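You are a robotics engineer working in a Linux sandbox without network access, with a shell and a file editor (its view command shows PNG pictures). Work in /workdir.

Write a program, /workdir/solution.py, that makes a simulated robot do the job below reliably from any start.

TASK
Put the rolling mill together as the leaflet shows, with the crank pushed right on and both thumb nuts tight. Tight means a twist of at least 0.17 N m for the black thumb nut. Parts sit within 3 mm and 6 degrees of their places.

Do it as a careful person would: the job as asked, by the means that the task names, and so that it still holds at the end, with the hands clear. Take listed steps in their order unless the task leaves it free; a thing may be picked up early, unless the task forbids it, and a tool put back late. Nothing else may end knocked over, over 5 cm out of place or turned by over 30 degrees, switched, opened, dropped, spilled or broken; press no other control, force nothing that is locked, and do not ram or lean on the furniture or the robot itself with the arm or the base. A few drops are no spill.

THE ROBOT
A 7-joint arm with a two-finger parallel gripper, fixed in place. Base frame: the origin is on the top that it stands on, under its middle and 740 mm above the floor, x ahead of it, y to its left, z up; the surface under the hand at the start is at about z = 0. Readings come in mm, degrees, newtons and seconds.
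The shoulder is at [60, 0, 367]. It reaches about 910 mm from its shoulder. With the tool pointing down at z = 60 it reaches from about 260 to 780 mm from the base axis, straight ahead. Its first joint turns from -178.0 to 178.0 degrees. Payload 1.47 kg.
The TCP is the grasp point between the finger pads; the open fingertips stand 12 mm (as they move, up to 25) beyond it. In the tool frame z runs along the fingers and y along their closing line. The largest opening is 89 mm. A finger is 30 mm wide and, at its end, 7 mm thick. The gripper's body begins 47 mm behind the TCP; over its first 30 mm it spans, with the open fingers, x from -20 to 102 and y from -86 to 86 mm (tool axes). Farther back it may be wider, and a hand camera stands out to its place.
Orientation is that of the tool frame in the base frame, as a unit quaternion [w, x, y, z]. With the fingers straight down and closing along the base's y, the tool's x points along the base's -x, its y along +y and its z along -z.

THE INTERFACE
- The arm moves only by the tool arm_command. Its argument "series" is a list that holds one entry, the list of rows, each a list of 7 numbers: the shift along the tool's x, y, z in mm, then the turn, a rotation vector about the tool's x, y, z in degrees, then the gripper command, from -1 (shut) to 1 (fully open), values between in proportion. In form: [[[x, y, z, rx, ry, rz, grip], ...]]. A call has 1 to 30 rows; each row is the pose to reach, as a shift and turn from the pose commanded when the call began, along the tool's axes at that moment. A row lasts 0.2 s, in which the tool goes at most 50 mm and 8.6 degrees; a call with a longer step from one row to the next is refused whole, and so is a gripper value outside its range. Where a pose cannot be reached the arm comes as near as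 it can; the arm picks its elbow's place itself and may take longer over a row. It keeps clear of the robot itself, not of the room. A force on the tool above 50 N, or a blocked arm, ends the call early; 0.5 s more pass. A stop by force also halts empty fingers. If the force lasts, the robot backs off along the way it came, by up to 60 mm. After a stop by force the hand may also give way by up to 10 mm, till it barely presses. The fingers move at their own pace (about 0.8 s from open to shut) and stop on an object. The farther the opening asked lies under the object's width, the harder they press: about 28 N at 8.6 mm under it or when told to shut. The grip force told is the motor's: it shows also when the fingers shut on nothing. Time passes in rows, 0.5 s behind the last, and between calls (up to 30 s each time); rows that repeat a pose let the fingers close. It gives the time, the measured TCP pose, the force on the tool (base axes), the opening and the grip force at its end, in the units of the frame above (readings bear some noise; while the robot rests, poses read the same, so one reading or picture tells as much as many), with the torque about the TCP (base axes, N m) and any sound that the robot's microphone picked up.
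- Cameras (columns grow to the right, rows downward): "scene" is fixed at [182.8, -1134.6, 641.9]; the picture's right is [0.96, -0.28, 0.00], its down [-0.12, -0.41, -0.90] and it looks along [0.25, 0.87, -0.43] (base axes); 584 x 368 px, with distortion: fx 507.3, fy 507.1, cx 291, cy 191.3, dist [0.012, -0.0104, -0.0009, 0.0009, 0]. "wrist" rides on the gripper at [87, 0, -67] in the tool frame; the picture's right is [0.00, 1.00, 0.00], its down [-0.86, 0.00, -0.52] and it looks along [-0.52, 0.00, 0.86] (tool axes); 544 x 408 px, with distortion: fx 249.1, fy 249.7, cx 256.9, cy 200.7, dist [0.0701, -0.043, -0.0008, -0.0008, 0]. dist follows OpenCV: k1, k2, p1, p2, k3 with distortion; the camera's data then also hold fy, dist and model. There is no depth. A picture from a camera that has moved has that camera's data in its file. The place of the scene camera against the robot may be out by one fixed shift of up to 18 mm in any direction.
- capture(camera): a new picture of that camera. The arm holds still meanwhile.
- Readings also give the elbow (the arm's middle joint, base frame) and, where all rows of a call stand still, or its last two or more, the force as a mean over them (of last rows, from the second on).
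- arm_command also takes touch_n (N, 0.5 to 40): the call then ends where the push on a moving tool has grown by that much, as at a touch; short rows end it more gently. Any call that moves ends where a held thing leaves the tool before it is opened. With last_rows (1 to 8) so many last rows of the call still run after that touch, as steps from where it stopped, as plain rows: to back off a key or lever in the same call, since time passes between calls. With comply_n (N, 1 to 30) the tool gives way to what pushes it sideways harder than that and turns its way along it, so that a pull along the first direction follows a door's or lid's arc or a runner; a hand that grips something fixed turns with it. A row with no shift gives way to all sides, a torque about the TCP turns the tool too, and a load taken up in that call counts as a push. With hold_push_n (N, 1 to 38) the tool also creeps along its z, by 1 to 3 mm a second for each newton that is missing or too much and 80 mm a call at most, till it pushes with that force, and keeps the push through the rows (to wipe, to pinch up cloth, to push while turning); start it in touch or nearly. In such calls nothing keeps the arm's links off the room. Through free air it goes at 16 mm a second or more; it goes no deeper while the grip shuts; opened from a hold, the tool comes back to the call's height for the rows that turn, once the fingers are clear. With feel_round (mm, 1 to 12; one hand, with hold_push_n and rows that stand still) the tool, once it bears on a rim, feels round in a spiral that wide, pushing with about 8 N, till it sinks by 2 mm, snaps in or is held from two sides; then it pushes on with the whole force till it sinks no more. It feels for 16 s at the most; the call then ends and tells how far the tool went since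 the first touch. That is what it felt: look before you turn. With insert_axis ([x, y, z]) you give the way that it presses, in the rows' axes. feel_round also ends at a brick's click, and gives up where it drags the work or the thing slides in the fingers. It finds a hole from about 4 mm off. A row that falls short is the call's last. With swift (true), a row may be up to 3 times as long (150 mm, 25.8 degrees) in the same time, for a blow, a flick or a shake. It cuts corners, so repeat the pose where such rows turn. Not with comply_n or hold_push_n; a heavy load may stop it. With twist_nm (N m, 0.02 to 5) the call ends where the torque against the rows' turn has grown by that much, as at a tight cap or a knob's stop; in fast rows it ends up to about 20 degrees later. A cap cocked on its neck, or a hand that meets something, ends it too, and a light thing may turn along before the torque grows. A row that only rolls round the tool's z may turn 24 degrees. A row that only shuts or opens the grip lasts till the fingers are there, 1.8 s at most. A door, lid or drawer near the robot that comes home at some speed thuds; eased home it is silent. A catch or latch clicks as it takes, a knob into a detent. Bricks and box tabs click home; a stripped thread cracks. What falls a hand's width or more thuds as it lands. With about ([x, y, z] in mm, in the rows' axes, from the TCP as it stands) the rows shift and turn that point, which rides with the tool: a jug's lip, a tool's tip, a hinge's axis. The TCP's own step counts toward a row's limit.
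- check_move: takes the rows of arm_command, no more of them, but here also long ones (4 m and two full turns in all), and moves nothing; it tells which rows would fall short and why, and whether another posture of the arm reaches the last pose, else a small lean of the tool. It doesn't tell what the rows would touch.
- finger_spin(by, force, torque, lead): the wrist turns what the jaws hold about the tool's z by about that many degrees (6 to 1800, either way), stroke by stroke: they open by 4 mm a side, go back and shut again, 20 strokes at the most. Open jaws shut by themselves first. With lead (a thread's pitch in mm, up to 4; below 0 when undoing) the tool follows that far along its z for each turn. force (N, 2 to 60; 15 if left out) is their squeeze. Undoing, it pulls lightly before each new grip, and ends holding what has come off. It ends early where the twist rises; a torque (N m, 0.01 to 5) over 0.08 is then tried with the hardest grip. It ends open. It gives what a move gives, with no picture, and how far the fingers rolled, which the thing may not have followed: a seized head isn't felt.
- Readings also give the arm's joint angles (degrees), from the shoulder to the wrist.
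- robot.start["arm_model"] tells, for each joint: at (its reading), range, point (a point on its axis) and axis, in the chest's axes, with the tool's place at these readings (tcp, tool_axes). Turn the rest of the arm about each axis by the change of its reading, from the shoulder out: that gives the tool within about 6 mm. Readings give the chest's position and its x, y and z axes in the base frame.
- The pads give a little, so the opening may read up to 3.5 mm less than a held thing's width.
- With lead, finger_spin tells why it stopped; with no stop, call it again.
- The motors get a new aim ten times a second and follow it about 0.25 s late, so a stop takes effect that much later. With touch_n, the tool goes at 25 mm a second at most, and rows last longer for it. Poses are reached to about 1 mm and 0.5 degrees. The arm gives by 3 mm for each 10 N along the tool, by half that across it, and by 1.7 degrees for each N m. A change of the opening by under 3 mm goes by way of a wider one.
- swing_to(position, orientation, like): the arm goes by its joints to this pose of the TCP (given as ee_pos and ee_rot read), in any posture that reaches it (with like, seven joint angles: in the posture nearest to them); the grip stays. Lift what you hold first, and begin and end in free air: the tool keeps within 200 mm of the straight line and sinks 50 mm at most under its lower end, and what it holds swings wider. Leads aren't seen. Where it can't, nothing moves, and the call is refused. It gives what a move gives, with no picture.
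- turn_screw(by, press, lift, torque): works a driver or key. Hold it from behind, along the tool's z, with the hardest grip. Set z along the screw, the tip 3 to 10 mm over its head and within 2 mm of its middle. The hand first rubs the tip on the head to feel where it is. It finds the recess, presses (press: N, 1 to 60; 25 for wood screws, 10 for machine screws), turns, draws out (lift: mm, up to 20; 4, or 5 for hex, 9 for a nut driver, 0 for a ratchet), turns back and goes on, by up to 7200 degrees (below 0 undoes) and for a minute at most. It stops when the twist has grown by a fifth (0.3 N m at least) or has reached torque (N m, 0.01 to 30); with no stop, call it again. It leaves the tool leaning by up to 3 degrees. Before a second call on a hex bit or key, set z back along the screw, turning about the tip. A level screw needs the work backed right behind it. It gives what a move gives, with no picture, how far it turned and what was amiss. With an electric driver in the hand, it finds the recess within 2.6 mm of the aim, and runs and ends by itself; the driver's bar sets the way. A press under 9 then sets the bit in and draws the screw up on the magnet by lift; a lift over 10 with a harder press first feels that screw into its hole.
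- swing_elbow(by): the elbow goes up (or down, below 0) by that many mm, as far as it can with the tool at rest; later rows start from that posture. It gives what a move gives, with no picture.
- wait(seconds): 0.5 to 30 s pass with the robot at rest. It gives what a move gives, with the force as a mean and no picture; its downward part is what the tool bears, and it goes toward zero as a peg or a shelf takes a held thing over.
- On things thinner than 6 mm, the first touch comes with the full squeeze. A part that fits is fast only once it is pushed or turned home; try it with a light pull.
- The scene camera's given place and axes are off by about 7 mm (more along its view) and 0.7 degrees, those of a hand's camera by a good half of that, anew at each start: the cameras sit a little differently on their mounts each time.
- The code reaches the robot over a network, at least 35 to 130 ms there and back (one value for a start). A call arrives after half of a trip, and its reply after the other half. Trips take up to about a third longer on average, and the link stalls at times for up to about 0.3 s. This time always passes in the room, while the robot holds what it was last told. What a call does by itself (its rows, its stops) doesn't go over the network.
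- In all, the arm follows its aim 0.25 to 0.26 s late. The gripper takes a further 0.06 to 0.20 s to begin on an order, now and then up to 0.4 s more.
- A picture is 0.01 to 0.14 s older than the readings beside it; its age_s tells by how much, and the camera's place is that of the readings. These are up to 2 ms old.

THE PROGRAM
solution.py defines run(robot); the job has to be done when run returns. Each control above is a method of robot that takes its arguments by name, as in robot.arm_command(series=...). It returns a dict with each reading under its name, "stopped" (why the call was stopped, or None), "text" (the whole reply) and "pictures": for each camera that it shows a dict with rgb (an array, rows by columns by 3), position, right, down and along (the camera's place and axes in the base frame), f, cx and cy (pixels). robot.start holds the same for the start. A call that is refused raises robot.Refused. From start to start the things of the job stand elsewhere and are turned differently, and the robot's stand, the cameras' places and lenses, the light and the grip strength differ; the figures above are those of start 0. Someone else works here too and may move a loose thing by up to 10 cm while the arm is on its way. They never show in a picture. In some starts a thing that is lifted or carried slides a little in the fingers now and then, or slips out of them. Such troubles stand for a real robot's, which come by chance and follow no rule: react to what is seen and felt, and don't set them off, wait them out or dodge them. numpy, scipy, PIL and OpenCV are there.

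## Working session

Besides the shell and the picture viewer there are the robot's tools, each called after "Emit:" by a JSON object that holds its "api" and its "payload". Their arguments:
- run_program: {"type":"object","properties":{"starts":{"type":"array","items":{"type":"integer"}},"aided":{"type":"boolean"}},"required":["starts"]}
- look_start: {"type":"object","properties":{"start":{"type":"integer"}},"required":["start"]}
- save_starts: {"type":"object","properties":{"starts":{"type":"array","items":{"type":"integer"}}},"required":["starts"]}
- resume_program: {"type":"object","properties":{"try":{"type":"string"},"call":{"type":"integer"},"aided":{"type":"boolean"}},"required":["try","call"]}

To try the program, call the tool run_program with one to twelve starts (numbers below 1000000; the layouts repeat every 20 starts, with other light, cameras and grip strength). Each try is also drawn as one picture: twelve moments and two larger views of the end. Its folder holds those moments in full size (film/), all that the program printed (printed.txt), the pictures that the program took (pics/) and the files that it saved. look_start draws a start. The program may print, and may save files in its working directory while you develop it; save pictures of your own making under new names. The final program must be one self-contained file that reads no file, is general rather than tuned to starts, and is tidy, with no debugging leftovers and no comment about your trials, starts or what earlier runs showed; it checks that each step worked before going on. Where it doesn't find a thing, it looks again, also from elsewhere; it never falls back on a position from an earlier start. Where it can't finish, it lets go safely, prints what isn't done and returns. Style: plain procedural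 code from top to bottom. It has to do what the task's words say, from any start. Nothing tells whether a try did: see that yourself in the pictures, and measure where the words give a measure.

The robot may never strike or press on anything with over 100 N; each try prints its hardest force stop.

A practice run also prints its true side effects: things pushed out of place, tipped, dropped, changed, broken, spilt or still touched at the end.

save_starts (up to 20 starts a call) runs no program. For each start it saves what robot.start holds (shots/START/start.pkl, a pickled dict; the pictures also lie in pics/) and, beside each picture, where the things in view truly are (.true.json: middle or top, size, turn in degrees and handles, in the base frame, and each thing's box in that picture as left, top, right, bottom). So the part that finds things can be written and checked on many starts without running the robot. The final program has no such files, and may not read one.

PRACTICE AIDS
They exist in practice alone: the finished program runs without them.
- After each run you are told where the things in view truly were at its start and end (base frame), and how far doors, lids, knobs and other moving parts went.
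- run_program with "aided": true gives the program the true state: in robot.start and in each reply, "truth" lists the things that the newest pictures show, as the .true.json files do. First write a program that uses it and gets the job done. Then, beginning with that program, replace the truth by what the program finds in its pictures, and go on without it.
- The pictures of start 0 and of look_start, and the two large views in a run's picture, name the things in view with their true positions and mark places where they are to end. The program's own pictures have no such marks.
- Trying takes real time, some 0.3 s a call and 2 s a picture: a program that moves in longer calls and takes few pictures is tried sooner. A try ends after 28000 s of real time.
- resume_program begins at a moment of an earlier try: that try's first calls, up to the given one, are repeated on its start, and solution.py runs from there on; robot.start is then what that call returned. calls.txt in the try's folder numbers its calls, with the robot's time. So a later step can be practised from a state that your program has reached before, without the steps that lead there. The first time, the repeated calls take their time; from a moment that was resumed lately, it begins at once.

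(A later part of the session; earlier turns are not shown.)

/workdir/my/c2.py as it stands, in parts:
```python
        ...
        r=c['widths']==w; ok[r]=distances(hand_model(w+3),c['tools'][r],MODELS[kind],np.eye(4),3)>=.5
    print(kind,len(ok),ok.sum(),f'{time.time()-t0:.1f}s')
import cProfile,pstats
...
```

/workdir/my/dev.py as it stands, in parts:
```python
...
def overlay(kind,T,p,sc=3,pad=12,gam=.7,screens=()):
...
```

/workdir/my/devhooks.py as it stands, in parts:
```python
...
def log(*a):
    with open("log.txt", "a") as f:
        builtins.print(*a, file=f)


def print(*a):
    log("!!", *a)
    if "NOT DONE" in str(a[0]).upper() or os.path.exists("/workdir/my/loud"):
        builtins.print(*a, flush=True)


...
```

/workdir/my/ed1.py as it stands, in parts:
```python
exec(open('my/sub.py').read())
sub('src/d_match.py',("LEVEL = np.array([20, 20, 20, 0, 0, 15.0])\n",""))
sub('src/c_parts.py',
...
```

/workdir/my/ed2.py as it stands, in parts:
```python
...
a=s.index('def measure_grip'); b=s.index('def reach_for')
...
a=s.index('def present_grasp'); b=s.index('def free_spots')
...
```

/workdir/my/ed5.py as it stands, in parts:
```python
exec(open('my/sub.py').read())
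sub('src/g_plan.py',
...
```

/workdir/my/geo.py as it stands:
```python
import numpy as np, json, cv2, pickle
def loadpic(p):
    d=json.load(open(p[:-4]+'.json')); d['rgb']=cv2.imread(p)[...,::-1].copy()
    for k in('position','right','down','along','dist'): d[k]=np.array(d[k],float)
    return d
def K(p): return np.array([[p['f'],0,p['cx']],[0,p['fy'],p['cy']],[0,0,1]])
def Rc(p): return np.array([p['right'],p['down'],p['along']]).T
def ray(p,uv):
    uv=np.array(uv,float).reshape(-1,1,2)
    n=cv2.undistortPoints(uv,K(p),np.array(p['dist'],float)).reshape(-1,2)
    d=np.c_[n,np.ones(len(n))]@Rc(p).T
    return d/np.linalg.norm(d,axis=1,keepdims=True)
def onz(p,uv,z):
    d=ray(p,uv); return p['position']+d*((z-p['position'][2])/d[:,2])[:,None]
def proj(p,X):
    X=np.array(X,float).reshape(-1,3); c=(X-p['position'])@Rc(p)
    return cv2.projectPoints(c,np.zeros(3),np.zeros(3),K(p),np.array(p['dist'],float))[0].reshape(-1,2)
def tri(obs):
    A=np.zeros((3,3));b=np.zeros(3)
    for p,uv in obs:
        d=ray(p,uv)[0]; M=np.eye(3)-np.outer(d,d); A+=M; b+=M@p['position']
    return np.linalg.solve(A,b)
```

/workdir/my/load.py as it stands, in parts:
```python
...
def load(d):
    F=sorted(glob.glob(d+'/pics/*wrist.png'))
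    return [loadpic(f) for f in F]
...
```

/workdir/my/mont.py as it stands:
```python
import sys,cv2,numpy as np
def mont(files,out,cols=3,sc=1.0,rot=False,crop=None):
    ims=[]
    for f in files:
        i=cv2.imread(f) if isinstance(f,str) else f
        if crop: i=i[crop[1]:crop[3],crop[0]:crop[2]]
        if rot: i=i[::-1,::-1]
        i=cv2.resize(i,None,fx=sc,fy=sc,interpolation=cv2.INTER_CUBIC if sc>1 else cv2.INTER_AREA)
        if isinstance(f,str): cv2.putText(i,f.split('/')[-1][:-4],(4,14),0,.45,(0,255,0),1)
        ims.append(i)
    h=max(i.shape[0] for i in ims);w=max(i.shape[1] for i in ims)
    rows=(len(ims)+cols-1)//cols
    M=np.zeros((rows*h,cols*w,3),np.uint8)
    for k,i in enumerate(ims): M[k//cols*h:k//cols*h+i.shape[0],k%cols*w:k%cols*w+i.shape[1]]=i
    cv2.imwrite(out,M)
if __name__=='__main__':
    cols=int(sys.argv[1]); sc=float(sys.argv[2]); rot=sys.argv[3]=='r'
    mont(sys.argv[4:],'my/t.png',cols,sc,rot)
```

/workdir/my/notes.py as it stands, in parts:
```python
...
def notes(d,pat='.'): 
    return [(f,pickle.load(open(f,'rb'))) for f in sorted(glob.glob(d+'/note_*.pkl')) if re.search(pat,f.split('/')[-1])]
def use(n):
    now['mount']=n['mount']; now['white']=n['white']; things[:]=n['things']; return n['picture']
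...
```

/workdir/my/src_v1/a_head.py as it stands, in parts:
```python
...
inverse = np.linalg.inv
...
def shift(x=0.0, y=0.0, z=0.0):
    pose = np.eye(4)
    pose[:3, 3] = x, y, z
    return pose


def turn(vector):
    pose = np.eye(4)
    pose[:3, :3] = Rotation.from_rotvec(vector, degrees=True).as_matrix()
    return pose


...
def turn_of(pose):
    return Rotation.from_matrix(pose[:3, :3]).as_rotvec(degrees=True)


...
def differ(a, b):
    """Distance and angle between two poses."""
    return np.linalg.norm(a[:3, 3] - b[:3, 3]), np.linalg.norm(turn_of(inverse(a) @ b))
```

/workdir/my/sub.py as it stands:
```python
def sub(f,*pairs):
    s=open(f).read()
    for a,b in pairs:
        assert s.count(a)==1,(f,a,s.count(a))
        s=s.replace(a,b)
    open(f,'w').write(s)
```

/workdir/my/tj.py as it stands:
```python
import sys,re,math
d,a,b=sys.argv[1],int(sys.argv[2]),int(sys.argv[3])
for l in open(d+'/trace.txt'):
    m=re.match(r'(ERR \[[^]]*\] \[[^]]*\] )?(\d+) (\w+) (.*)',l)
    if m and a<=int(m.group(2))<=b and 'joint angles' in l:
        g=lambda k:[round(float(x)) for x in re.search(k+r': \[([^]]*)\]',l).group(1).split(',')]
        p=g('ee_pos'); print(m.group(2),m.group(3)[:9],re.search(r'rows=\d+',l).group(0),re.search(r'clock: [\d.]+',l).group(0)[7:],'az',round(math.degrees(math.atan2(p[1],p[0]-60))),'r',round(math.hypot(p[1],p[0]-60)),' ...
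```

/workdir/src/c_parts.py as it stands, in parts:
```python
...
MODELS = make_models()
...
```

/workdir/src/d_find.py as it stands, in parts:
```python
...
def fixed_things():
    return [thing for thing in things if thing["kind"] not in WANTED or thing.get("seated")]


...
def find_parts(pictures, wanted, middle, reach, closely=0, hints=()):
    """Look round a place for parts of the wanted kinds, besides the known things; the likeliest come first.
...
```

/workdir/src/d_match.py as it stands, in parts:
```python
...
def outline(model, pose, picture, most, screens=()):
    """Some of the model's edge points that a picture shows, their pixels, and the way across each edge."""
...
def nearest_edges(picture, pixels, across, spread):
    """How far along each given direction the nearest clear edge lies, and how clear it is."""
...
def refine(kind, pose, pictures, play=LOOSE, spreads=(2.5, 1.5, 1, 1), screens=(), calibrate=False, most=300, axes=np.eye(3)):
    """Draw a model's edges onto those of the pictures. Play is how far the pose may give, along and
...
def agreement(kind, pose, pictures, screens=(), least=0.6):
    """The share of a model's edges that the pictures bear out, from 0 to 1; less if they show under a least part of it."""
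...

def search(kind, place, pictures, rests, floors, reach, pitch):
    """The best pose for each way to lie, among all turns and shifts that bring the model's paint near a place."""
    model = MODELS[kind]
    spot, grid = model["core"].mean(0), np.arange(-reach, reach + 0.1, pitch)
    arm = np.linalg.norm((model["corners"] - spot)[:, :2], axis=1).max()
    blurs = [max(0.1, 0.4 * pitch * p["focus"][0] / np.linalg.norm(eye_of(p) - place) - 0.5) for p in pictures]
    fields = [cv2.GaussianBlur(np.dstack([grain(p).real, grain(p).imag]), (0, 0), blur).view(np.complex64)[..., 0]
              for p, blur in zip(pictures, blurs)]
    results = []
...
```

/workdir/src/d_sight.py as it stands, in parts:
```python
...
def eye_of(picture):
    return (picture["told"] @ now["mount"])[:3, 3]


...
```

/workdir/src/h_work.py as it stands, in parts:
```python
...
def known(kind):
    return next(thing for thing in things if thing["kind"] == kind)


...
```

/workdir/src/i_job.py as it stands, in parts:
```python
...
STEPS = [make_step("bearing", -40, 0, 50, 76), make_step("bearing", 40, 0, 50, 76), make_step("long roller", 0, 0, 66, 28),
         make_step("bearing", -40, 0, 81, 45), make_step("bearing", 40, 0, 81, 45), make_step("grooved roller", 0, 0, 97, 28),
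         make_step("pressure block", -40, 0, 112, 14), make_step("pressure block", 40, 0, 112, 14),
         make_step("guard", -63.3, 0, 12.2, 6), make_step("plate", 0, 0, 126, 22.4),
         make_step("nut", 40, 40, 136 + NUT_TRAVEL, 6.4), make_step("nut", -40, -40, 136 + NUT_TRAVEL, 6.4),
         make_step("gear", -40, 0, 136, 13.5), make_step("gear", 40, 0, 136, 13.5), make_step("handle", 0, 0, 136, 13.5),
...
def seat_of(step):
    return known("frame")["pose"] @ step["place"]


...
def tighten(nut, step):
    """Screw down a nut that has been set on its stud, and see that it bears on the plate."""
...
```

Emit:
{"api": "run_program", "payload": {"starts": [3]}}

```text
start 3: the program ran to its end; ended at 341 s after 142 calls; force stops 0; side effects: none; picture: runs/024_start3/film.png
truly, at the start (base frame, mm): rolling mill frame middle [513.0, 50.0, 74.0], turned 52.0 degrees; bronze bearing block middle [400.0, -373.0, 16.0], turned 31.0 degrees; bronze bearing block middle [339.0, -322.0, 24.0], turned -152.0 degrees; bronze bearing block middle [302.0, -255.0, 24.0], turned -158.0 degrees; bronze bearing block middle [512.0, -195.0, 24.0], turned -2.0 degrees; long shaft roller middle [289.0, -101.0, 28.0], turned 45.0 degrees; steel pressure block middle [478.0, -265.0, 12.0], turned -78.0 degrees; grooved roller middle [325.0, -157.0, 28.0], turned 45.0 degrees; steel pressure block middle [301.0, -396.0, 6.0], turned 117.0 degrees; yellow gear guard middle [542.0, -93.0, 54.0], turned -121.0 degrees; mill top plate middle [824.0, 271.0, 20.0], turned -153.0 degrees; brass adjusting gear middle [697.0, 110.0, 21.0], turned 45.0 degrees; brass adjusting gear middle [757.0, 170.0, 21.0], turned 45.0 degrees; red adjusting handle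 middle [652.0, -16.0, 26.0], turned 50.0 degrees; rolling mill crank middle [697.0, 424.0, 23.0], turned -73.0 degrees; black thumb nut middle [670.0, 46.0, 8.0], turned 125.0 degrees
truly, at the end (base frame, mm): rolling mill frame middle [513.0, 50.0, 74.0], turned 52.0 degrees; bronze bearing block middle [400.0, -373.0, 16.0], turned 31.0 degrees; bronze bearing block middle [339.0, -322.0, 24.0], turned -152.0 degrees; bronze bearing block middle [302.0, -255.0, 24.0], turned -158.0 degrees; bronze bearing block middle [512.0, -195.0, 24.0], turned -2.0 degrees; long shaft roller middle [289.0, -101.0, 28.0], turned 45.0 degrees; steel pressure block middle [478.0, -265.0, 12.0], turned -78.0 degrees; grooved roller middle [325.0, -157.0, 28.0], turned 45.0 degrees; steel pressure block middle [301.0, -396.0, 6.0], turned 117.0 degrees; yellow gear guard middle [542.0, -93.0, 54.0], turned -121.0 degrees; mill top plate middle [824.0, 271.0, 20.0], turned -153.0 degrees; brass adjusting gear middle [697.0, 110.0, 21.0], turned 45.0 degrees; brass adjusting gear middle [757.0, 170.0, 21.0], turned 45.0 degrees; red adjusting handle middle [652.0, -16.0, 26.0], turned 50.0 degrees; rolling mill crank middle [697.0, 424.0, 23.0], turned -73.0 degrees; black thumb nut middle [670.0, 46.0, 8.0], turned 125.0 degrees
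```

```bash
cd /workdir; cut -c1-230 runs/024_start3/log.txt | head -48; grep -c REFUSED runs/024_start3/log.txt; python -c "
import pickle,numpy as np
o=np.array(pickle.load(open('runs/024_start3/out.pkl','rb'))); a,b=o[:,0],o[:,1]
print(a.mean(0),a.std(0),b.mean(0),b.std(0),[np.corrcoef(a[:,k],b[:,k])[0,1].round(2) for k in range(3)])"
```

```text
POSTURE [-51. -23.  11. 142.   5.  61. 137.]
0 dev 19 sink 0 dist 175 dj 74@7 dt 2.3 miss 0 [0.6 0.  0.3] [-0.2 -0.6  0.2] drift 0
1 dev 6 sink 0 dist 105 dj 39@4 dt 1.6 miss 1 [-0.5 -0.2 -0.2] [-0.6  0.4 -1.3] drift 3
2 dev 4 sink 0 dist 90 dj 58@7 dt 1.9 miss 2 [-0.4 -0.3  0.2] [ 0.3  0.1 -0.1] drift 3
3 dev 0 sink 0 dist 3 dj 3@1 dt 0.9 miss 3 [-0.3  0.2  0.1] [ 0.3  0.4 -0.5] drift 3
4 dev 49 sink 1 dist 376 dj 83@1 dt 2.5 miss 1 [ 0.2  0.5 -0.4] [ 0.  -0.7 -0.5] drift 3
5 dev 0 sink 0 dist 1 dj 4@1 dt 0.9 miss 0 [-0.3  0.2  0.4] [-0.1  0.1 -0.3] drift 1
6 dev 26 sink 0 dist 267 dj 188@7 dt 4.4 miss 0 [0.3 0.  0.2] [ 0.  -0.  -0.3] drift 0
7 dev 43 sink 0 dist 378 dj 166@7 dt 4.0 miss 3 [-0.2 -0.1 -0.2] [-0.5 -0.5 -0.8] drift 3
8 dev 217 sink 0 dist 798 dj 108@1 dt 2.8 miss 14 [-0.5 -0.1  0. ] [ 0.2  0.1 -0.1] drift 14
9 dev 67 sink 0 dist 449 dj 55@1 dt 2.0 miss 0 [-0.1  0.4 -0.2] [ 0.3 -0.2 -0.3] drift 6
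10 dev 0 sink 0 dist 4 dj 9@1 dt 1.0 miss 1 [-0.1  0.1 -0.6] [-0.2 -0.2 -0. ] drift 1
11 dev 12 sink 0 dist 211 dj 177@7 dt 4.3 miss 2 [ 0.2 -0.1  0.1] [-0.6 -0.1 -0.5] drift 7
12 dev 0 sink 0 dist 0 dj 9@1 dt 1.0 miss 1 [-0.5 -0.   0.4] [0.1 0.  0. ] drift 2
13 dev 20 sink 0 dist 164 dj 230@7 dt 5.3 miss 3 [-0.4 -0.  -0.1] [ 0.1 -0.3  0.6] drift 2
14 dev 55 sink 2 dist 489 dj 118@7 dt 3.1 miss 3 [ 0.1  0.2 -0.3] [0.2 0.2 0.4] drift 4
15 dev 65 sink 3 dist 460 dj 151@7 dt 3.7 miss 3 [-0.5  0.4  0.2] [ 0.3 -0.3 -0.4] drift 3
16 dev 9 sink 0 dist 160 dj 113@7 dt 3.1 miss 0 [-0.1 -0.1 -0.3] [-0.3  0.7  0.3] drift 2
17 dev 0 sink 0 dist 3 dj 3@3 dt 0.9 miss 3 [-0.4  0.   0.1] [0.3 0.2 0.1] drift 2
18 dev 43 sink 0 dist 386 dj 103@7 dt 2.8 miss 2 [-0.2 -0.7  0.4] [-0.2 -0.   0.6] drift 8
19 dev 0 sink 0 dist 1 dj 9@3 dt 0.9 miss 4 [0.2 0.1 0.1] [ 0.  -0.3  0.4] drift 4
20 dev 81 sink 0 dist 529 dj 60@1 dt 2.0 miss 1 [0.1 1.2 0.1] [-0.4  0.3  0.5] drift 1
21 dev 57 sink 0 dist 462 dj 49@1 dt 1.8 miss 3 [-0.8 -0.7 -0.2] [-0.4  0.3  1.3] drift 3
22 dev 249 sink 0 dist 920 dj 211@7 dt 5.1 miss 4 [-0.6  0.7 -0.5] [-0.4  0.2 -0.2] drift 4
23 dev 178 sink 0 dist 706 dj 223@7 dt 5.2 miss 1 [-0.5  0.3  0. ] [ 0.  -0.7  0.8] drift 10
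24 dev 1 sink 0 dist 2 dj 16@1 dt 1.1 miss 1 [-0.3  0.  -0.2] [ 0.5  0.1 -0.2] drift 2
25 dev 82 sink 0 dist 451 dj 280@7 dt 6.2 miss 1 [0.1 0.4 0.2] [-0.3 -0.4 -0.6] drift 8
26 dev 8 sink 0 dist 1 dj 340@7 dt 7.4 miss 1 [ 0.1 -0.4  0.3] [-0.8 -0.1  0.1] drift 7
27 dev 33 sink 0 dist 247 dj 208@7 dt 5.0 miss 1 [-0.2 -0.6  0.3] [0.2 0.3 0.4] drift 1
28 dev 14 sink 0 dist 209 dj 168@7 dt 4.0 miss 2 [-0.1  0.2  0.3] [ 0.2 -0.6  0.4] drift 3
29 dev 68 sink 0 dist 491 dj 230@7 dt 5.3 miss 2 [-0.3 -0.2  0.2] [-0.3  0.3  0.1] drift 2
30 dev 62 sink 0 dist 508 dj 231@7 dt 5.3 miss 1 [-0.3 -0.2  0.5] [ 0.3 -0.9  0.6] drift 7
31 dev 49 sink 49 dist 3 dj 343@7 dt 7.5 miss 1 [ 0.2  0.4 -0.2] [ 0.3 -0.4 -0.1] drift 4
32 dev 28 sink 17 dist 180 dj 65@7 dt 2.2 miss 1 [-0.3 -0.2  0.1] [ 0.2  0.  -0.1] drift 2
33 dev 0 sink 0 dist 1 dj 2@1 dt 0.8 miss 2 [ 0.1 -0.2  0.1] [-0.1 -0.3 -0.1] drift 2
34 dev 50 sink 0 dist 417 dj 154@7 dt 3.8 miss 0 [ 0.3  0.  -0. ] [0.5 0.2 0.2] drift 1
35 dev 15 sink 0 dist 197 dj 49@7 dt 1.7 miss 1 [ 0.2  0.5 -0. ] [-0.5  0.1 -0.1] drift 0
36 dev 13 sink 0 dist 187 dj 106@7 dt 2.9 miss 4 [ 0.4  0.1 -0.1] [ 0.1 -0.2 -0.6] drift 3
37 dev 18 sink 7 dist 89 dj 126@7 dt 3.3 miss 2 [ 0.  -0.2  0. ] [-0.8 -0.3  0.4] drift 4
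38 dev 0 sink 0 dist 2 dj 7@1 dt 1.0 miss 0 [ 0.4  0.  -0.1] [-0.1 -0.4  0.1] drift 1
39 dev 23 sink 4 dist 274 dj 105@7 dt 3.0 miss 1 [-0.2 -0.6  0.1] [-0.1  0.4  0.9] drift 0
40 dev 0 sink 0 dist 2 dj 1@1 dt 0.9 miss 1 [-0.1  0.5  0.7] [ 0.5  0.2 -0. ] drift 1
41 dev 22 sink 0 dist 277 dj 102@7 dt 2.8 miss 0 [ 0.3 -0.2 -0.6] [-0.4 -0.4 -0. ] drift 0
42 dev 16 sink 0 dist 194 dj 132@7 dt 3.4 miss 1 [ 0.3 -0.5 -0.5] [-0.5 -0.1  0.7] drift 1
43 dev 6 sink 0 dist 163 dj 211@7 dt 4.9 miss 0 [-0.1  0.1  0.2] [-0.4 -0.3 -0.2] drift 0
44 dev 18 sink 0 dist 220 dj 242@7 dt 5.5 miss 2 [-0.2  0.1 -0.4] [ 0.2 -0.  -0.1] drift 4
45 dev 150 sink 0 dist 3 dj 326@7 dt 7.1 miss 5 [-0.2  0.2 -0.3] [-0.  -0.2  0. ] drift 4
46 dev 124 sink 0 dist 648 dj 211@7 dt 4.9 miss 2 [-0.4  0.3 -0.2] [0.1 0.2 0.4] drift 6
0
[-0.08141165  0.03075621 -0.01990948] [0.29035252 0.34630287 0.31592267] [-0.14098375 -0.20654201  0.01768032] [1.17687742 1.39924831 0.49861166] [np.float64(-0.05), np.float64(-0.15), np.float64(0.08)]
```

```bash
cd /workdir; cut -c1-230 runs/024_start3/log.txt | tail -23 | awk '$3>150 || $13>5 || /[2-9]\.[0-9]* *[-\]]|[0-9][0-9]\./'; grep -h "swing_to" runs/024_start3/trace.txt | grep -o "chest axes.*" | sort | uniq -c | sort -rn | head -5 | cut -c1-250; grep -n -i "refus" runs/023_start5/*.txt | head -5 | cut -c1-300; python my/tj.py runs/023_start5 228 250
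```

```text
47 dev 0 sink 0 dist 2 dj 8@3 dt 1.0 miss 3 [-0.   0.4 -0. ] [ -9.5 -11.5   1.1] drift 18
49 dev 167 sink 0 dist 795 dj 224@7 dt 5.1 miss 6 [-0.4 -0.8 -0.1] [-0.   0.5 -1. ] drift 6
53 dev 23 sink 16 dist 179 dj 292@7 dt 6.5 miss 6 [-0.1 -0.4  0.5] [ 0.4  0.3 -0.2] drift 10
56 dev 14 sink 0 dist 210 dj 221@7 dt 5.1 miss 7 [ 0.  -0.2  0.1] [-0.3  0.2  0. ] drift 8
57 dev 39 sink 10 dist 356 dj 184@7 dt 4.4 miss 7 [-0.3 -0.1  0. ] [ 0.5 -0.  -0.1] drift 6
     55 chest axes: [[1.0, 0.0, 0.0], [0.0, 1.0, 0.0], [0.0, 0.0, 1.0]]
      7 chest axes: [[1.0, 0.0001, 0.0], [-0.0001, 1.0, 0.0], [0.0, 0.0, 1.0]]
      7 chest axes: [[1.0, -0.0001, 0.0], [0.0001, 1.0, 0.0], [0.0, 0.0, 1.0]]
      1 chest axes: [[1.0, 0.0002, 0.0], [-0.0002, 1.0, 0.0], [0.0, 0.0, 1.0]]
      1 chest axes: [[1.0, -0.0002, 0.0], [0.0002, 1.0, 0.0], [0.0, 0.0, 1.0]]
runs/023_start5/log.txt:124:  refused 320
runs/023_start5/log.txt:125:  refused 420
runs/023_start5/log.txt:126:  refused 520
runs/023_start5/log.txt:154:  refused 320
runs/023_start5/log.txt:155:  refused 420
229 arm_comma rows=2 399.4 az -54 r 335 z 119 [-39, 61, -30, 85, -155, -82, 163] el 468 
230 arm_comma rows=14 402.3 az -54 r 335 z 95 [-35, 67, -36, 84, -148, -82, 159] el 441 STOP
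231 arm_comma rows=1 403.4 az -54 r 335 z 95 [-35, 67, -36, 84, -148, -82, 159] el 441 
232 arm_comma rows=5 405.0 az -55 r 385 z 154 [-40, 68, -36, 68, -151, -95, 163] el 438 
233 arm_comma rows=6 406.8 az -56 r 363 z 176 [-3, 40, -71, 122, -131, -54, 161] el 581 
234 swing_elb rows=0 407.8 az -56 r 363 z 176 [-10, 33, -61, 120, -141, -49, 170] el 598 
236 arm_comma rows=6 409.9 az -56 r 364 z 420 [6, 37, -98, 96, -144, -90, 170] el 604 
237 swing_to rows=0 415.6 az -51 r 319 z 420 [-51, -31, 0, 130, 0, 81, 0] el 645 
238 arm_comma rows=14 419.0 az -39 r 306 z 140 [-44, 18, 39, 149, -69, 75, 168] el 633 
240 arm_comma rows=13 424.9 az -52 r 285 z 116 [-66, -7, 13, 174, -10, 2, 17] el 664 
242 arm_comma rows=3 427.0 az -53 r 294 z 64 [-20, 19, -44, 164, -58, -16, 56] el 629 
243 arm_comma rows=15 430.5 az -53 r 298 z 40 [-19, 30, -43, 162, -52, -25, 55] el 603 
244 arm_comma rows=1 432.4 az -53 r 298 z 40 [-19, 30, -43, 162, -52, -25, 55] el 603 
246 arm_comma rows=4 433.9 az -53 r 298 z 100 [-57, 2, -5, 169, -41, -1, 39] el 660 
247 arm_comma rows=15 437.5 az -54 r 349 z 164 [-46, 43, -12, 95, 8, 104, -3] el 550 
249 arm_comma rows=2 438.6 az -54 r 349 z 129 [-47, 47, -12, 94, 9, 100, -3] el 529 
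250 arm_comma rows=14 441.5 az -54 r 349 z 105 [-47, 50, -11, 94, 9, 98, -3] el 514 STOP
```

```bash
cd /workdir; ls runs/024_start3 runs/024_start3/film | tr '\n' ' '; awk '{printf "%s ", $2}' runs/024_start3/calls.txt | cut -c1-700
```

```text
runs/024_start3: calls.txt film film.png log.txt out.pkl pics printed.txt solution.py trace.txt  runs/024_start3/film: 00_0s.png 01_18s.png 02_38s.png 03_64s.png 04_84s.png 05_106s.png 06_141s.png 07_169s.png 08_204s.png 09_249s.png 10_300s.png 11_341s.png 1.2 4.6 6.9 7.7 9.3 10.1 12.0 14.2 15.1 15.8 18.3 20.5 21.4 22.3 26.7 27.6 31.6 32.4 35.2 36.1 38.1 40.3 41.3 42.1 46.4 48.6 49.6 50.4 55.7 56.5 59.6 60.5 64.2 65.0 68.1 70.3 71.2 72.0 74.8 77.0 77.9 78.8 80.8 81.7 83.5 84.3 89.4 90.2 95.4 97.6 98.7 99.5 105.7 108.0 115.4 116.2 121.2 122.0 126.0 126.9 132.2 133.0 138.3 140.8 148.3 149.1 151.3 153.5 154.3 155.1 158.9 159.8 161.5 162.3 165.2 166.0 169.3 171.6 172.6 173.4 176.4 178.7 179.6 180.4 183.2 184.0 187.4 188.2 193.1 193.9 199.4 203.5 210.6 211.4 216.3 218.6 219.6 220.4 225.1 226.1 231.2 232.0 235.3 236.1 238.8 241.0 241.9 242.8 249.3 251.6 258.9 259.7 265.2 266.0 271.1 271.9 276.3 277.1 279.1 281.3 282.4 283.2 288.8 291.0 291.9 292.7 2
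```

```bash
cd /workdir; export OMP_NUM_THREADS=1 OPENBLAS_NUM_THREADS=1
cat my/notes.py; ls runs/023_start3 | grep -E "note_0(19|20|21)"; ls runs/023_start10 | grep -E "note_0(17|18|19|20)"; grep -h -A7 "^ guard aside=False" runs/02[0-3]*/log.txt runs/01[5-9]*/log.txt | grep -E "insert off|grasp off|closed|grip" | cut -c1-120
```

```text
"""usage: notes.py rundir regex cols  -> montage of noted pictures with overlays"""
exec(open('my/dev.py').read())
import re
def notes(d,pat='.'): 
    return [(f,pickle.load(open(f,'rb'))) for f in sorted(glob.glob(d+'/note_*.pkl')) if re.search(pat,f.split('/')[-1])]
def use(n):
    now['mount']=n['mount']; now['white']=n['white']; things[:]=n['things']; return n['picture']
def draw(im,p,kind,T,col,sc,off,screens=()):
    q=dict(p,free=np.ones_like(p['free']))
    _,uv,_,_=outline(MODELS[kind],T,q,500,screens)
    for u in (uv-off+.5)*sc-.5: cv2.circle(im,(int(round(u[0])),int(round(u[1]))),1,col,-1)
if __name__=='__main__':
    ims=[]; ov=len(sys.argv)<5
    for f,n in notes(sys.argv[1],sys.argv[2]):
        p=use(n); off=np.array([117,60]); sc=400/280
        im=p['rgb'][60:340,117:397,::-1]; im=cv2.resize(((im/255.)**.75*255).astype(np.uint8),None,fx=sc,fy=sc,interpolation=cv2.INTER_CUBIC)
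        if ov and n['held']: draw(im,p,n['held']['kind'],n['tool']@n['held']['grip'],(0,255,0),sc,off)
        im=np.ascontiguousarray(im[::-1,::-1]); cv2.putText(im,f.split('/')[-1][5:-4],(4,14),0,.5,(0,255,255),1); ims.append(im)
    mont(ims,'my/t.png',int(sys.argv[3]))
note_0191_hover.pkl
note_0196_after.pkl
note_0198_before.pkl
note_0202_closed.pkl
note_0206_hover.pkl
note_0210_feel.pkl
note_0212_feel.pkl
note_0214_feel.pkl
note_0217_hover.pkl
note_0170_hover.pkl
note_0175_after.pkl
note_0177_before.pkl
note_0181_closed.pkl
note_0184_hover.pkl
note_0189_after.pkl
note_0193_examine.pkl
note_0193_examine2.pkl
note_0195_before.pkl
note_0199_closed.pkl
note_0202_hover.pkl
note_0206_feel.pkl
note_0208_feel.pkl
  grasp off [-0.1  0.1 -0.4] gap 44.0 of 44 force [ 0.05 -0.09 -0.05]
  closed 0.78 [-0.2  0.4  0. ] 0.0
  grip 0.78 [-0.3  0.   0. ] 0.0 0.81 [-0.5 -0.   0.8] 0.0 
  insert off [ 0.2 -0.3 -0.3] True force [-0.1  0.1  0.2] gap 44.0
  grasp off [-0.1  0.   0.2] gap 44.1 of 44 force [-0.05 -0.19  0.36]
  closed 0.80 [-0.1 -0.2  0. ] 0.3
  grip 0.84 [ 0.2 -0.1 -0. ] -0.0 0.97 [-0.7 -0.   1.3] 0.5 SLID
  grasp off [-0.  -0.8  0.3] gap 44.1 of 44 force [-0.25 -0.18  0.26]
  closed 0.78 [-0.2  0.1 -0. ] 0.1
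  grip 0.70 [0.1 0.  0. ] 0.0 0.75 [-0.8  0.   1.6] 0.2 
  insert off [-0.7  0.2  6.7] True force [-1.4 -0.6  0.2] gap 44.1
  grasp off [ 0.7 -0.8 -0.8] gap 44.3 of 44 force [ 0.11 -0.01  0.04]
  closed 0.58 [-0.3 -0.  -0. ] 0.1
  grip 0.51 drop 0  
  insert off [-1.   0.4 -0.3] True force [ 0.3 -0.5  1.1] gap 44.3
  grasp off [ 0.5 -0.2  0.2] gap 44.7 of 44 force [0.21 0.   0.25]
  closed 0.62 [-0.7 -0.1  0. ] 0.0
  grip 0.73 drop 4 [0.54 0.56 0.59 0.68 0.73 0.63 0.57 0.55 0.55 0.53 0.52] SLID
  insert off [-1.1  0.6  6.8] True force [0.2 1.  1.4] gap 44.6
  grasp off [ 0.2  0.2 -0.5] gap 44.1 of 44 force [-0.24  0.12  0.15]
  closed 0.76 [-1.1  0.1  0. ] 0.1
  grip 0.68 drop 0  
  insert off [ 1.2 -0.1  6.9] True force [-0.4  0.7  1.1] gap 44.1
  grasp off [ 0.7 -0.2 -0.1] gap 44.4 of 44 force [ 0.1   0.02 -0.08]
  closed 0.71 [-0.3  0.1 -0. ] 0.1
  grasp off [ 0.1  0.6 -0.3] gap 44.0 of 44 force [ 0.09 -0.01  0.34]
  closed 0.74 [-0.1  0.   0. ] 0.1
  grip 0.73 drop 0  
  insert off [ 0.6 -0.6 -0.5] True force [-0.4  2.   0.4] gap 44.0
```

```bash
cd /workdir; export OMP_NUM_THREADS=1 OPENBLAS_NUM_THREADS=1; python my/notes.py runs/023_start3 "0206|0210|0214" 3; cp my/t.png my/t2.png; python my/notes.py runs/023_start10 "0184|0189|0193_examine\." 3; python -c "
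import cv2,numpy as np
cv2.imwrite('my/t.png',np.vstack([cv2.imread('my/t2.png'),cv2.imread('my/t.png')]))"; grep -h -o "^ERR \[[^]]*\] \[[^]]*\]" runs/023_start*/trace.txt | python -c "
import sys,numpy as np
a=np.array([eval(l[4:].replace('] [',',')) for l in sys.stdin]); a=a[np.abs(a[:,:3]).max(1)<4]
print(len(a),np.median(np.abs(a-np.median(a,0)),0)*1.48)"
```

```text
919 [0.888  0.8732 0.8436 0.1924 0.1776 0.1776]
```

View /workdir/my/t.png

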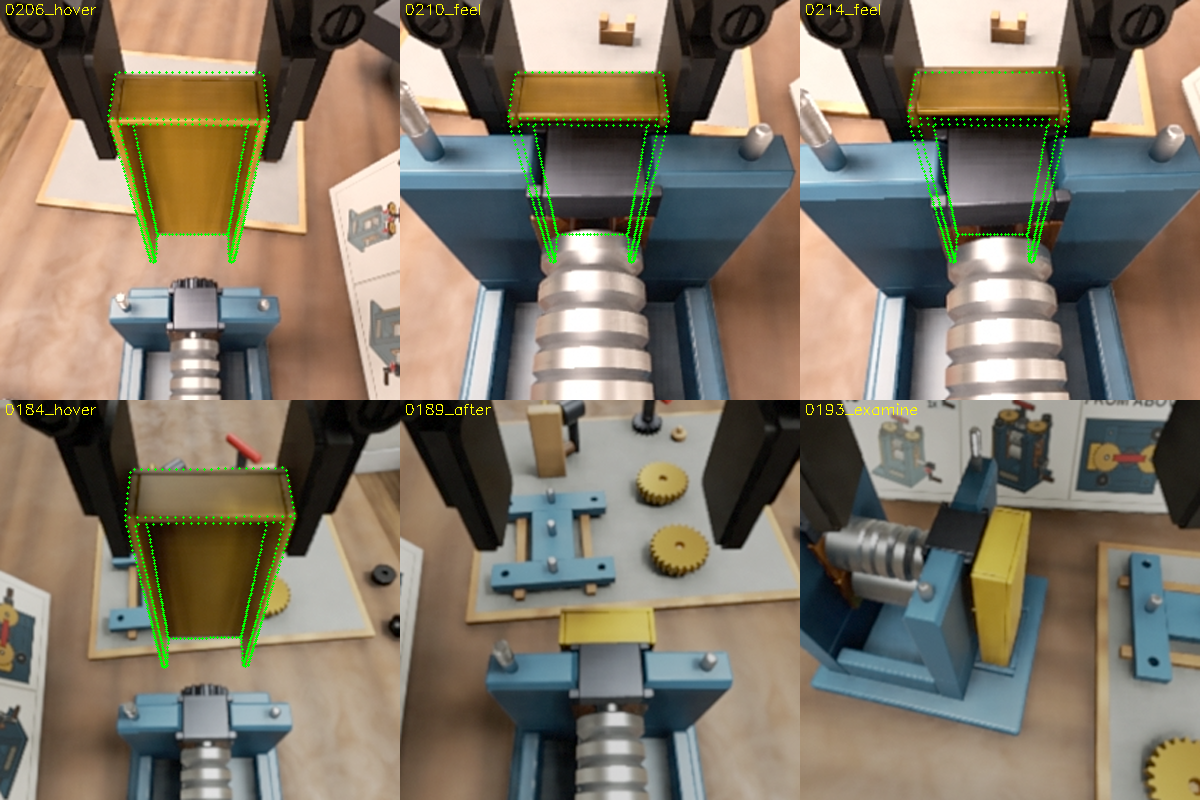

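```bash
cd /workdir; export OMP_NUM_THREADS=1 OPENBLAS_NUM_THREADS=1; cat > my/c3.py <<'EOF'
exec(open('my/notes.py').read().split("if __name__")[0])
N=notes('runs/023_start10','0193|0189_after|0195_before'); P=[use(n) for f,n in N]; use(N[1][1])
step=STEPS[8]; seat=seat_of(step); scr=[t for t in fixed_things() if 'tray' not in t['kind']]
ims=[]
for name,V in (('after',P[:1]),('e1',P[1:2]),('e2',P[2:3]),('both',P[1:3]),('all',P)):
    T=refine('guard',seat,V,screens=scr); F=refine('frame',known('frame')['pose'],V,screens=[t for t in things if t['kind']!='frame' and 'tray' not in t['kind']]+[dict(kind='guard',pose=seat)],most=600)
    print(name,(inverse(seat)@T)[:3,3].round(1),(inverse(seat)@T@shift(z=108))[:3,3].round(1),turn_of(inverse(seat)@T).round(1),f"{agreement('guard',T,V,scr):.2f} seat {agreement('guard',seat,V,scr):.2f} frame",(inverse(known('frame')['pose'])@F)[:3,3].round(1))
for p in P[1:3]: ims.append(overlay('guard',seat,p,500,screens=scr))
ims.append(overlay('frame',known('frame')['pose'],P[2],500,screens=[dict(kind='guard',pose=seat)]))
mont(ims,'my/t.png',3)
EOF
python my/c3.py
```

```text
after [10.   0.6 -2. ] [ -0.3  -0.6 105.5] [ 0.7 -5.5 -0. ] 0.25 seat 0.17 frame [-0.  -0.2  0.2]
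e1 [ 0.7 -1.3  0.1] [  0.4  -0.2 108.1] [-0.6 -0.2 -0.8] 0.78 seat 0.63 frame [-0.6 -0.1  1.3]
e2 [ 1.4 -1.3  2.2] [ -1.   -1.2 110.2] [-0.1 -1.3 -0.3] 0.94 seat 0.31 frame [-0.6 -0.9  0.8]
both [ 1.  -1.4  0.6] [  0.4  -1.  108.6] [-0.2 -0.3 -0.9] 0.79 seat 0.48 frame [-0.3 -0.2  0.4]
all [ 1.1 -1.3  0.6] [  0.3  -0.7 108.6] [-0.3 -0.4 -1. ] 0.76 seat 0.51 frame [-0.3 -0.2  0.3]
```

View /workdir/my/t.png

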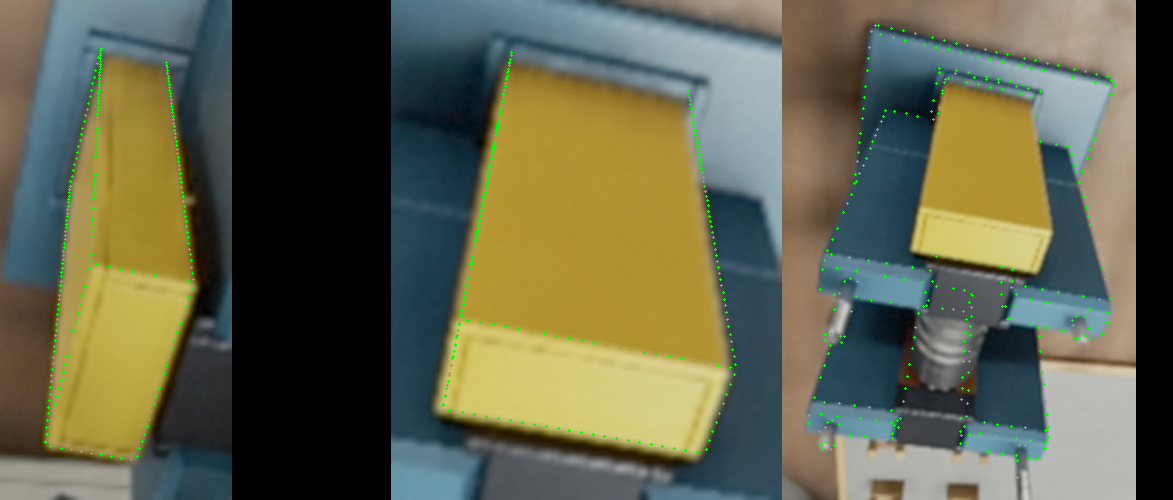

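```bash
cd /workdir; export OMP_NUM_THREADS=1 OPENBLAS_NUM_THREADS=1; ls runs/023_start3 | grep -E "note_02[345]" | tr '\n' ' '; python my/notes.py runs/023_start3 "02[34]._(before|closed|aside)" 3; cp my/t.png my/t2.png;  python my/notes.py runs/023_start0 "021._before" 1; cp my/t.png my/t3.png; python my/notes.py runs/023_start4 "016._before" 1; cp my/t.png my/t4.png; python my/notes.py runs/023_start13 "006._before" 1; python -c "
import cv2,numpy as np
cv2.imwrite('my/t.png',np.vstack([cv2.imread('my/t2.png')[:400],np.hstack([cv2.imread(f'my/{f}.png')[:400,:400] for f in ('t3','t4','t')])]))"
```

```text
note_0230_examine.pkl note_0230_examine2.pkl note_0234_examine.pkl note_0234_examine2.pkl note_0237_before.pkl note_0241_closed.pkl note_0244_aside.pkl note_0252_examine.pkl note_0252_examine2.pkl note_0256_examine.pkl note_0256_examine2.pkl note_0258_before.pkl 
```

View /workdir/my/t.png

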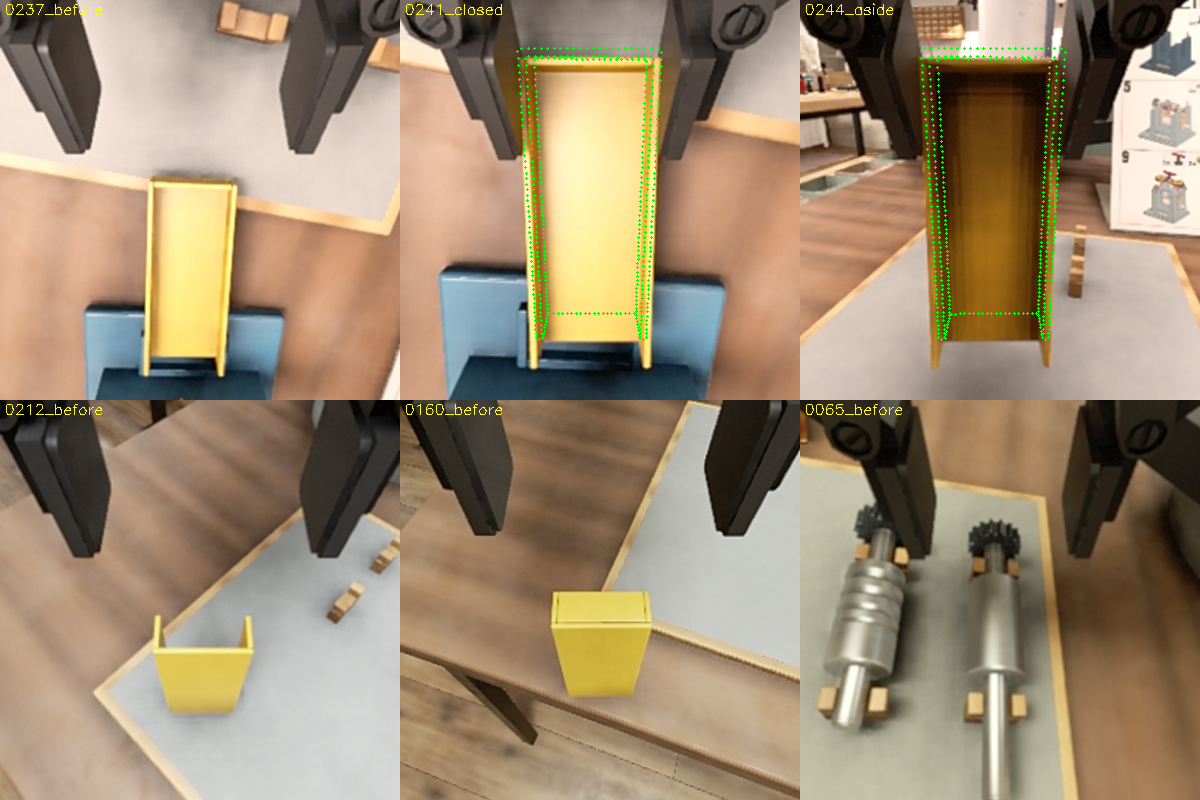

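```bash
cd /workdir; export OMP_NUM_THREADS=1 OPENBLAS_NUM_THREADS=1; cat > my/ed6.py <<'EOF'
exec(open('my/sub.py').read())
sub('src/d_match.py',
('''def search(kind,''','''def proof(kind, pose, pictures, screens):
    """By how much a model's edges that the pictures bear out outnumber those that they don't."""
    total = 0
    for picture in pictures:
        points, pixels, across, _ = outline(MODELS[kind], pose, picture, 1500, screens)
        if len(points) > 5:
            offset, clear = nearest_edges(picture, pixels, across, 1)
            total += np.sum(clear * np.exp(-0.5 * offset ** 2) - 0.35) * 200 / np.linalg.norm(eye_of(picture) - pose[:3, 3])
    return total


def search(kind,'''))
EOF
python my/ed6.py; cat > my/c4.py <<'EOF'
exec(open('my/notes.py').read().split("if __name__")[0])
def flips(kind,pose):
    m=MODELS[kind]['middle']; return [pose@shift(*m)@turn(a)@shift(*-m) for a in (0*X,180*X,180*Y,180*Z)]
for d in sys.argv[2:]:
  N=notes(d,'examine')
  for (f,a),(g,b) in zip(N[::2],N[1::2]):
    V=[use(a),use(b)]; nxt=[n for h,n in notes(d,'before') if h>f][:1]
    line=[l for l in open(d+'/log.txt') if l.startswith('  examine')][N.index((f,a))//2] if 0 else None
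    k=[i for i,(h,_) in enumerate(N) if h==f][0]//2; line=[l for l in open(d+'/log.txt') if l.startswith('  examine')][k]
    kind=line.split('examine ')[1].split(' [')[0]
    if kind!=sys.argv[1]: continue
    place=np.array(eval(line.split(kind)[1].split(']')[0].replace('.',',')+']'),float)
    t0=time.time(); found=find_parts(V,[kind],place,120,closely=3); t1=time.time()-t0
    if not found: continue
    scr=[t for t in fixed_things() if 'tray' not in t['kind']]; T=found[0]['pose']
    fl=[refine(kind,P,V,screens=scr) for P in flips(kind,T)]
    rng=np.random.default_rng(0); m=MODELS[kind]['middle']; t0=time.time()
    hop=[refine(kind,T@shift(*m)@turn(rng.normal(0,4,3))@shift(*rng.normal(0,2,3)-m),V,spreads=(5,3,2,1.5,1),screens=scr) for _ in range(8)]
    pr=[proof(kind,P,V,scr) for P in hop]; H=hop[np.argmax(pr)]
    print(f[5:28],f"{t1:.0f}s m{found[0]['merit']:.2f} up",T[2,:3].round(2),'flips',[f"{agreement(kind,P,V,scr):.2f}/{proof(kind,P,V,scr):.0f}" for P in fl],f'hop {agreement(kind,H,V,scr):.2f}/{max(pr):.0f}',np.round(differ(T,H)),f'{time.time()-t0:.1f}s',flush=True)
EOF
python my/c4.py guard runs/023_start3 runs/023_start0 > /tmp/a.txt & python my/c4.py guard runs/023_start10 runs/023_start5 > /tmp/b.txt; wait; cat /tmp/a.txt /tmp/b.txt | tr -d "'"
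```

```text
023_start3/note_0230_ex 1s m0.65 up [-1.   -0.08 -0.04] flips [0.75/155, 0.68/107, 0.58/164, 0.85/317] hop 0.91/199 [7. 6.] 0.3s
023_start3/note_0234_ex 1s m0.62 up [ 1.    0.04 -0.01] flips [0.62/207, 0.57/200, 0.63/137, 0.64/127] hop 0.85/374 [12.  7.] 0.3s
023_start3/note_0252_ex 0s m0.84 up [ 1.   -0.02  0.  ] flips [0.84/366, 0.75/255, 0.86/148, 0.81/163] hop 0.84/366 [0. 0.] 0.2s
023_start3/note_0256_ex 0s m0.85 up [ 1.   -0.02  0.  ] flips [0.85/463, 0.72/296, 0.78/185, 0.78/186] hop 0.85/463 [0. 0.] 0.2s
023_start3/note_0278_ex 0s m0.71 up [ 1.   -0.02 -0.01] flips [0.81/362, 0.72/231, 0.75/145, 0.62/117] hop 0.81/363 [2. 2.] 0.2s
023_start3/note_0282_ex 0s m0.84 up [1. 0. 0.] flips [0.84/479, 0.75/312, 0.85/221, 0.81/255] hop 0.84/482 [0. 0.] 0.2s
023_start3/note_0319_ex 0s m0.69 up [ 1.    0.01 -0.  ] flips [0.70/285, 0.81/402, 0.80/219, 0.84/213] hop 0.70/285 [2. 1.] 0.3s
023_start0/note_0152_ex 1s m0.86 up [-1.    0.03  0.  ] flips [0.86/183, 0.86/148, 0.46/88, 0.40/63] hop 0.86/183 [0. 0.] 0.3s
023_start0/note_0174_ex 1s m0.83 up [-1.   -0.04 -0.05] flips [0.84/225, 0.82/236, 0.77/388, 0.85/413] hop 0.84/225 [2. 1.] 0.2s
023_start0/note_0191_ex 0s m0.53 up [1.   0.03 0.02] flips [0.73/255, 0.66/240, 0.72/133, 0.70/123] hop 0.88/333 [7. 1.] 0.2s
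023_start0/note_0195_ex 0s m0.79 up [-1.    0.02 -0.02] flips [0.79/207, 0.75/216, 0.85/475, 0.73/328] hop 0.79/204 [0. 0.] 0.2s
023_start10/note_0193_e 1s m0.78 up [ 0.01 -0.    1.  ] flips [0.77/155, 0.71/254, 0.58/260, 0.59/154] hop 0.77/155 [0. 0.] 0.3s
023_start10/note_0217_e 1s m0.65 up [ 1.    0.04 -0.07] flips [0.65/231, 0.66/250, 0.83/186, 0.75/147] hop 0.81/345 [6. 1.] 0.3s
023_start10/note_0221_e 0s m0.53 up [ 1.   -0.01 -0.04] flips [0.61/236, 0.64/341, 0.55/134, 0.53/101] hop 0.86/395 [1. 7.] 0.3s
023_start10/note_0238_e 0s m0.72 up [ 1.   -0.02  0.01] flips [0.73/393, 0.85/383, 0.79/174, 0.78/221] hop 0.73/393 [0. 0.] 0.2s
023_start10/note_0255_e 1s m0.77 up [-1.    0.03  0.  ] flips [0.77/177, 0.81/146, 0.83/304, 0.74/326] hop 0.72/159 [2. 1.] 0.2s
023_start10/note_0259_e 0s m0.68 up [ 1.   -0.01  0.01] flips [0.68/343, 0.80/364, 0.74/169, 0.67/177] hop 0.69/345 [1. 0.] 0.2s
023_start10/note_0276_e 0s m0.75 up [ 1.   -0.    0.02] flips [0.74/328, 0.85/313, 0.77/159, 0.76/197] hop 0.74/325 [1. 1.] 0.2s
023_start10/note_0289_e 0s m0.42 up [-1.    0.07 -0.03] flips [0.64/159, 0.62/130, 0.45/122, 0.76/376] hop 0.65/170 [ 2. 11.] 0.2s
023_start5/note_0190_ex 1s m0.33 up [-0.99 -0.16 -0.03] flips [0.45/80, 0.48/83, 0.34/27, 0.36/42] hop 0.74/206 [ 5. 20.] 0.2s
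023_start5/note_0207_ex 0s m0.88 up [-1.   -0.04  0.  ] flips [0.88/211, 0.88/165, 0.42/62, 0.48/130] hop 0.89/212 [0. 0.] 0.2s
023_start5/note_0211_ex 0s m0.82 up [-1.    0.02 -0.  ] flips [0.82/276, 0.82/209, 0.44/91, 0.46/147] hop 0.83/278 [0. 0.] 0.2s
023_start5/note_0239_ex 0s m0.82 up [-1.    0.01 -0.01] flips [0.82/206, 0.81/199, 0.45/100, 0.44/91] hop 0.82/206 [0. 0.] 0.2s
023_start5/note_0256_ex 0s m0.90 up [-1.   -0.03 -0.  ] flips [0.90/244, 0.90/192, 0.43/69, 0.52/152] hop 0.90/244 [0. 0.] 0.2s
023_start5/note_0260_ex 0s m0.82 up [-1.   -0.   -0.01] flips [0.82/276, 0.79/195, 0.39/68, 0.45/136] hop 0.82/275 [0. 0.] 0.2s
023_start5/note_0277_ex 0s m0.90 up [-1.   -0.03 -0.  ] flips [0.90/242, 0.89/189, 0.42/66, 0.50/144] hop 0.90/242 [0. 0.] 0.2s
023_start5/note_0281_ex 0s m0.49 up [-1.   -0.01 -0.  ] flips [0.49/85, 0.56/93, 0.35/20, 0.32/4] hop 0.86/291 [12.  0.] 0.2s
```

```bash
cd /workdir; cat my/k3.py; cat my/load.py | head -40; ls runs/02[23]*/survey.pkl
```

```text
"""redo the survey's finding offline: k3.py rundirs"""
exec(open('my/dev.py').read())
import os
for d in sys.argv[1:]:
    s=int(d.split('start')[1]); t0=time.time()
    if os.path.exists(d+'/survey.pkl'):
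        v=pickle.load(open(d+'/survey.pkl','rb')); P=v['pictures']; things[:]=v['things']; now.update(mount=v['mount'],white=v['white'])
    else:
        st=state(d); P=pics(d,17)[1:]; old=list(things)
        things[:]=old[:2]; things.append(find_easel(P[:8])); things+=old[3:5]
    print(d); take_stock(P)
    tr=truth(s); found=things[5:]
    nuts=[t for t in found if t['kind']=='nut' and min(np.linalg.norm(centre_of(t)-x['centre']) for x in tr)>20 and t['merit']>.6]
    report([t for t in found if not(nuts and t is nuts[0])],tr); print(f'   {time.time()-t0:.0f}s', 'unsure:',[t['kind'] for t in found if not t['sure']], '' if nuts else 'NO SECOND NUT')
import sys,glob,pickle,json,time
sys.path.insert(0,'/workdir/my')
import numpy as np, cv2
from geo import loadpic
from mont import mont
def survey_dir(s): return 'runs/011_start0' if s==0 else f'runs/012_start{s}'
def load(d):
    F=sorted(glob.glob(d+'/pics/*wrist.png'))
    return [loadpic(f) for f in F]
def truth(s): return json.load(open(f'shots/{s%20}/pics/000_scene.true.json'))['things']
def start(s): return pickle.load(open(f'shots/{s%20}/start.pkl','rb'))
runs/023_start0/survey.pkl
runs/023_start10/survey.pkl
runs/023_start13/survey.pkl
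runs/023_start3/survey.pkl
runs/023_start4/survey.pkl
runs/023_start5/survey.pkl
```

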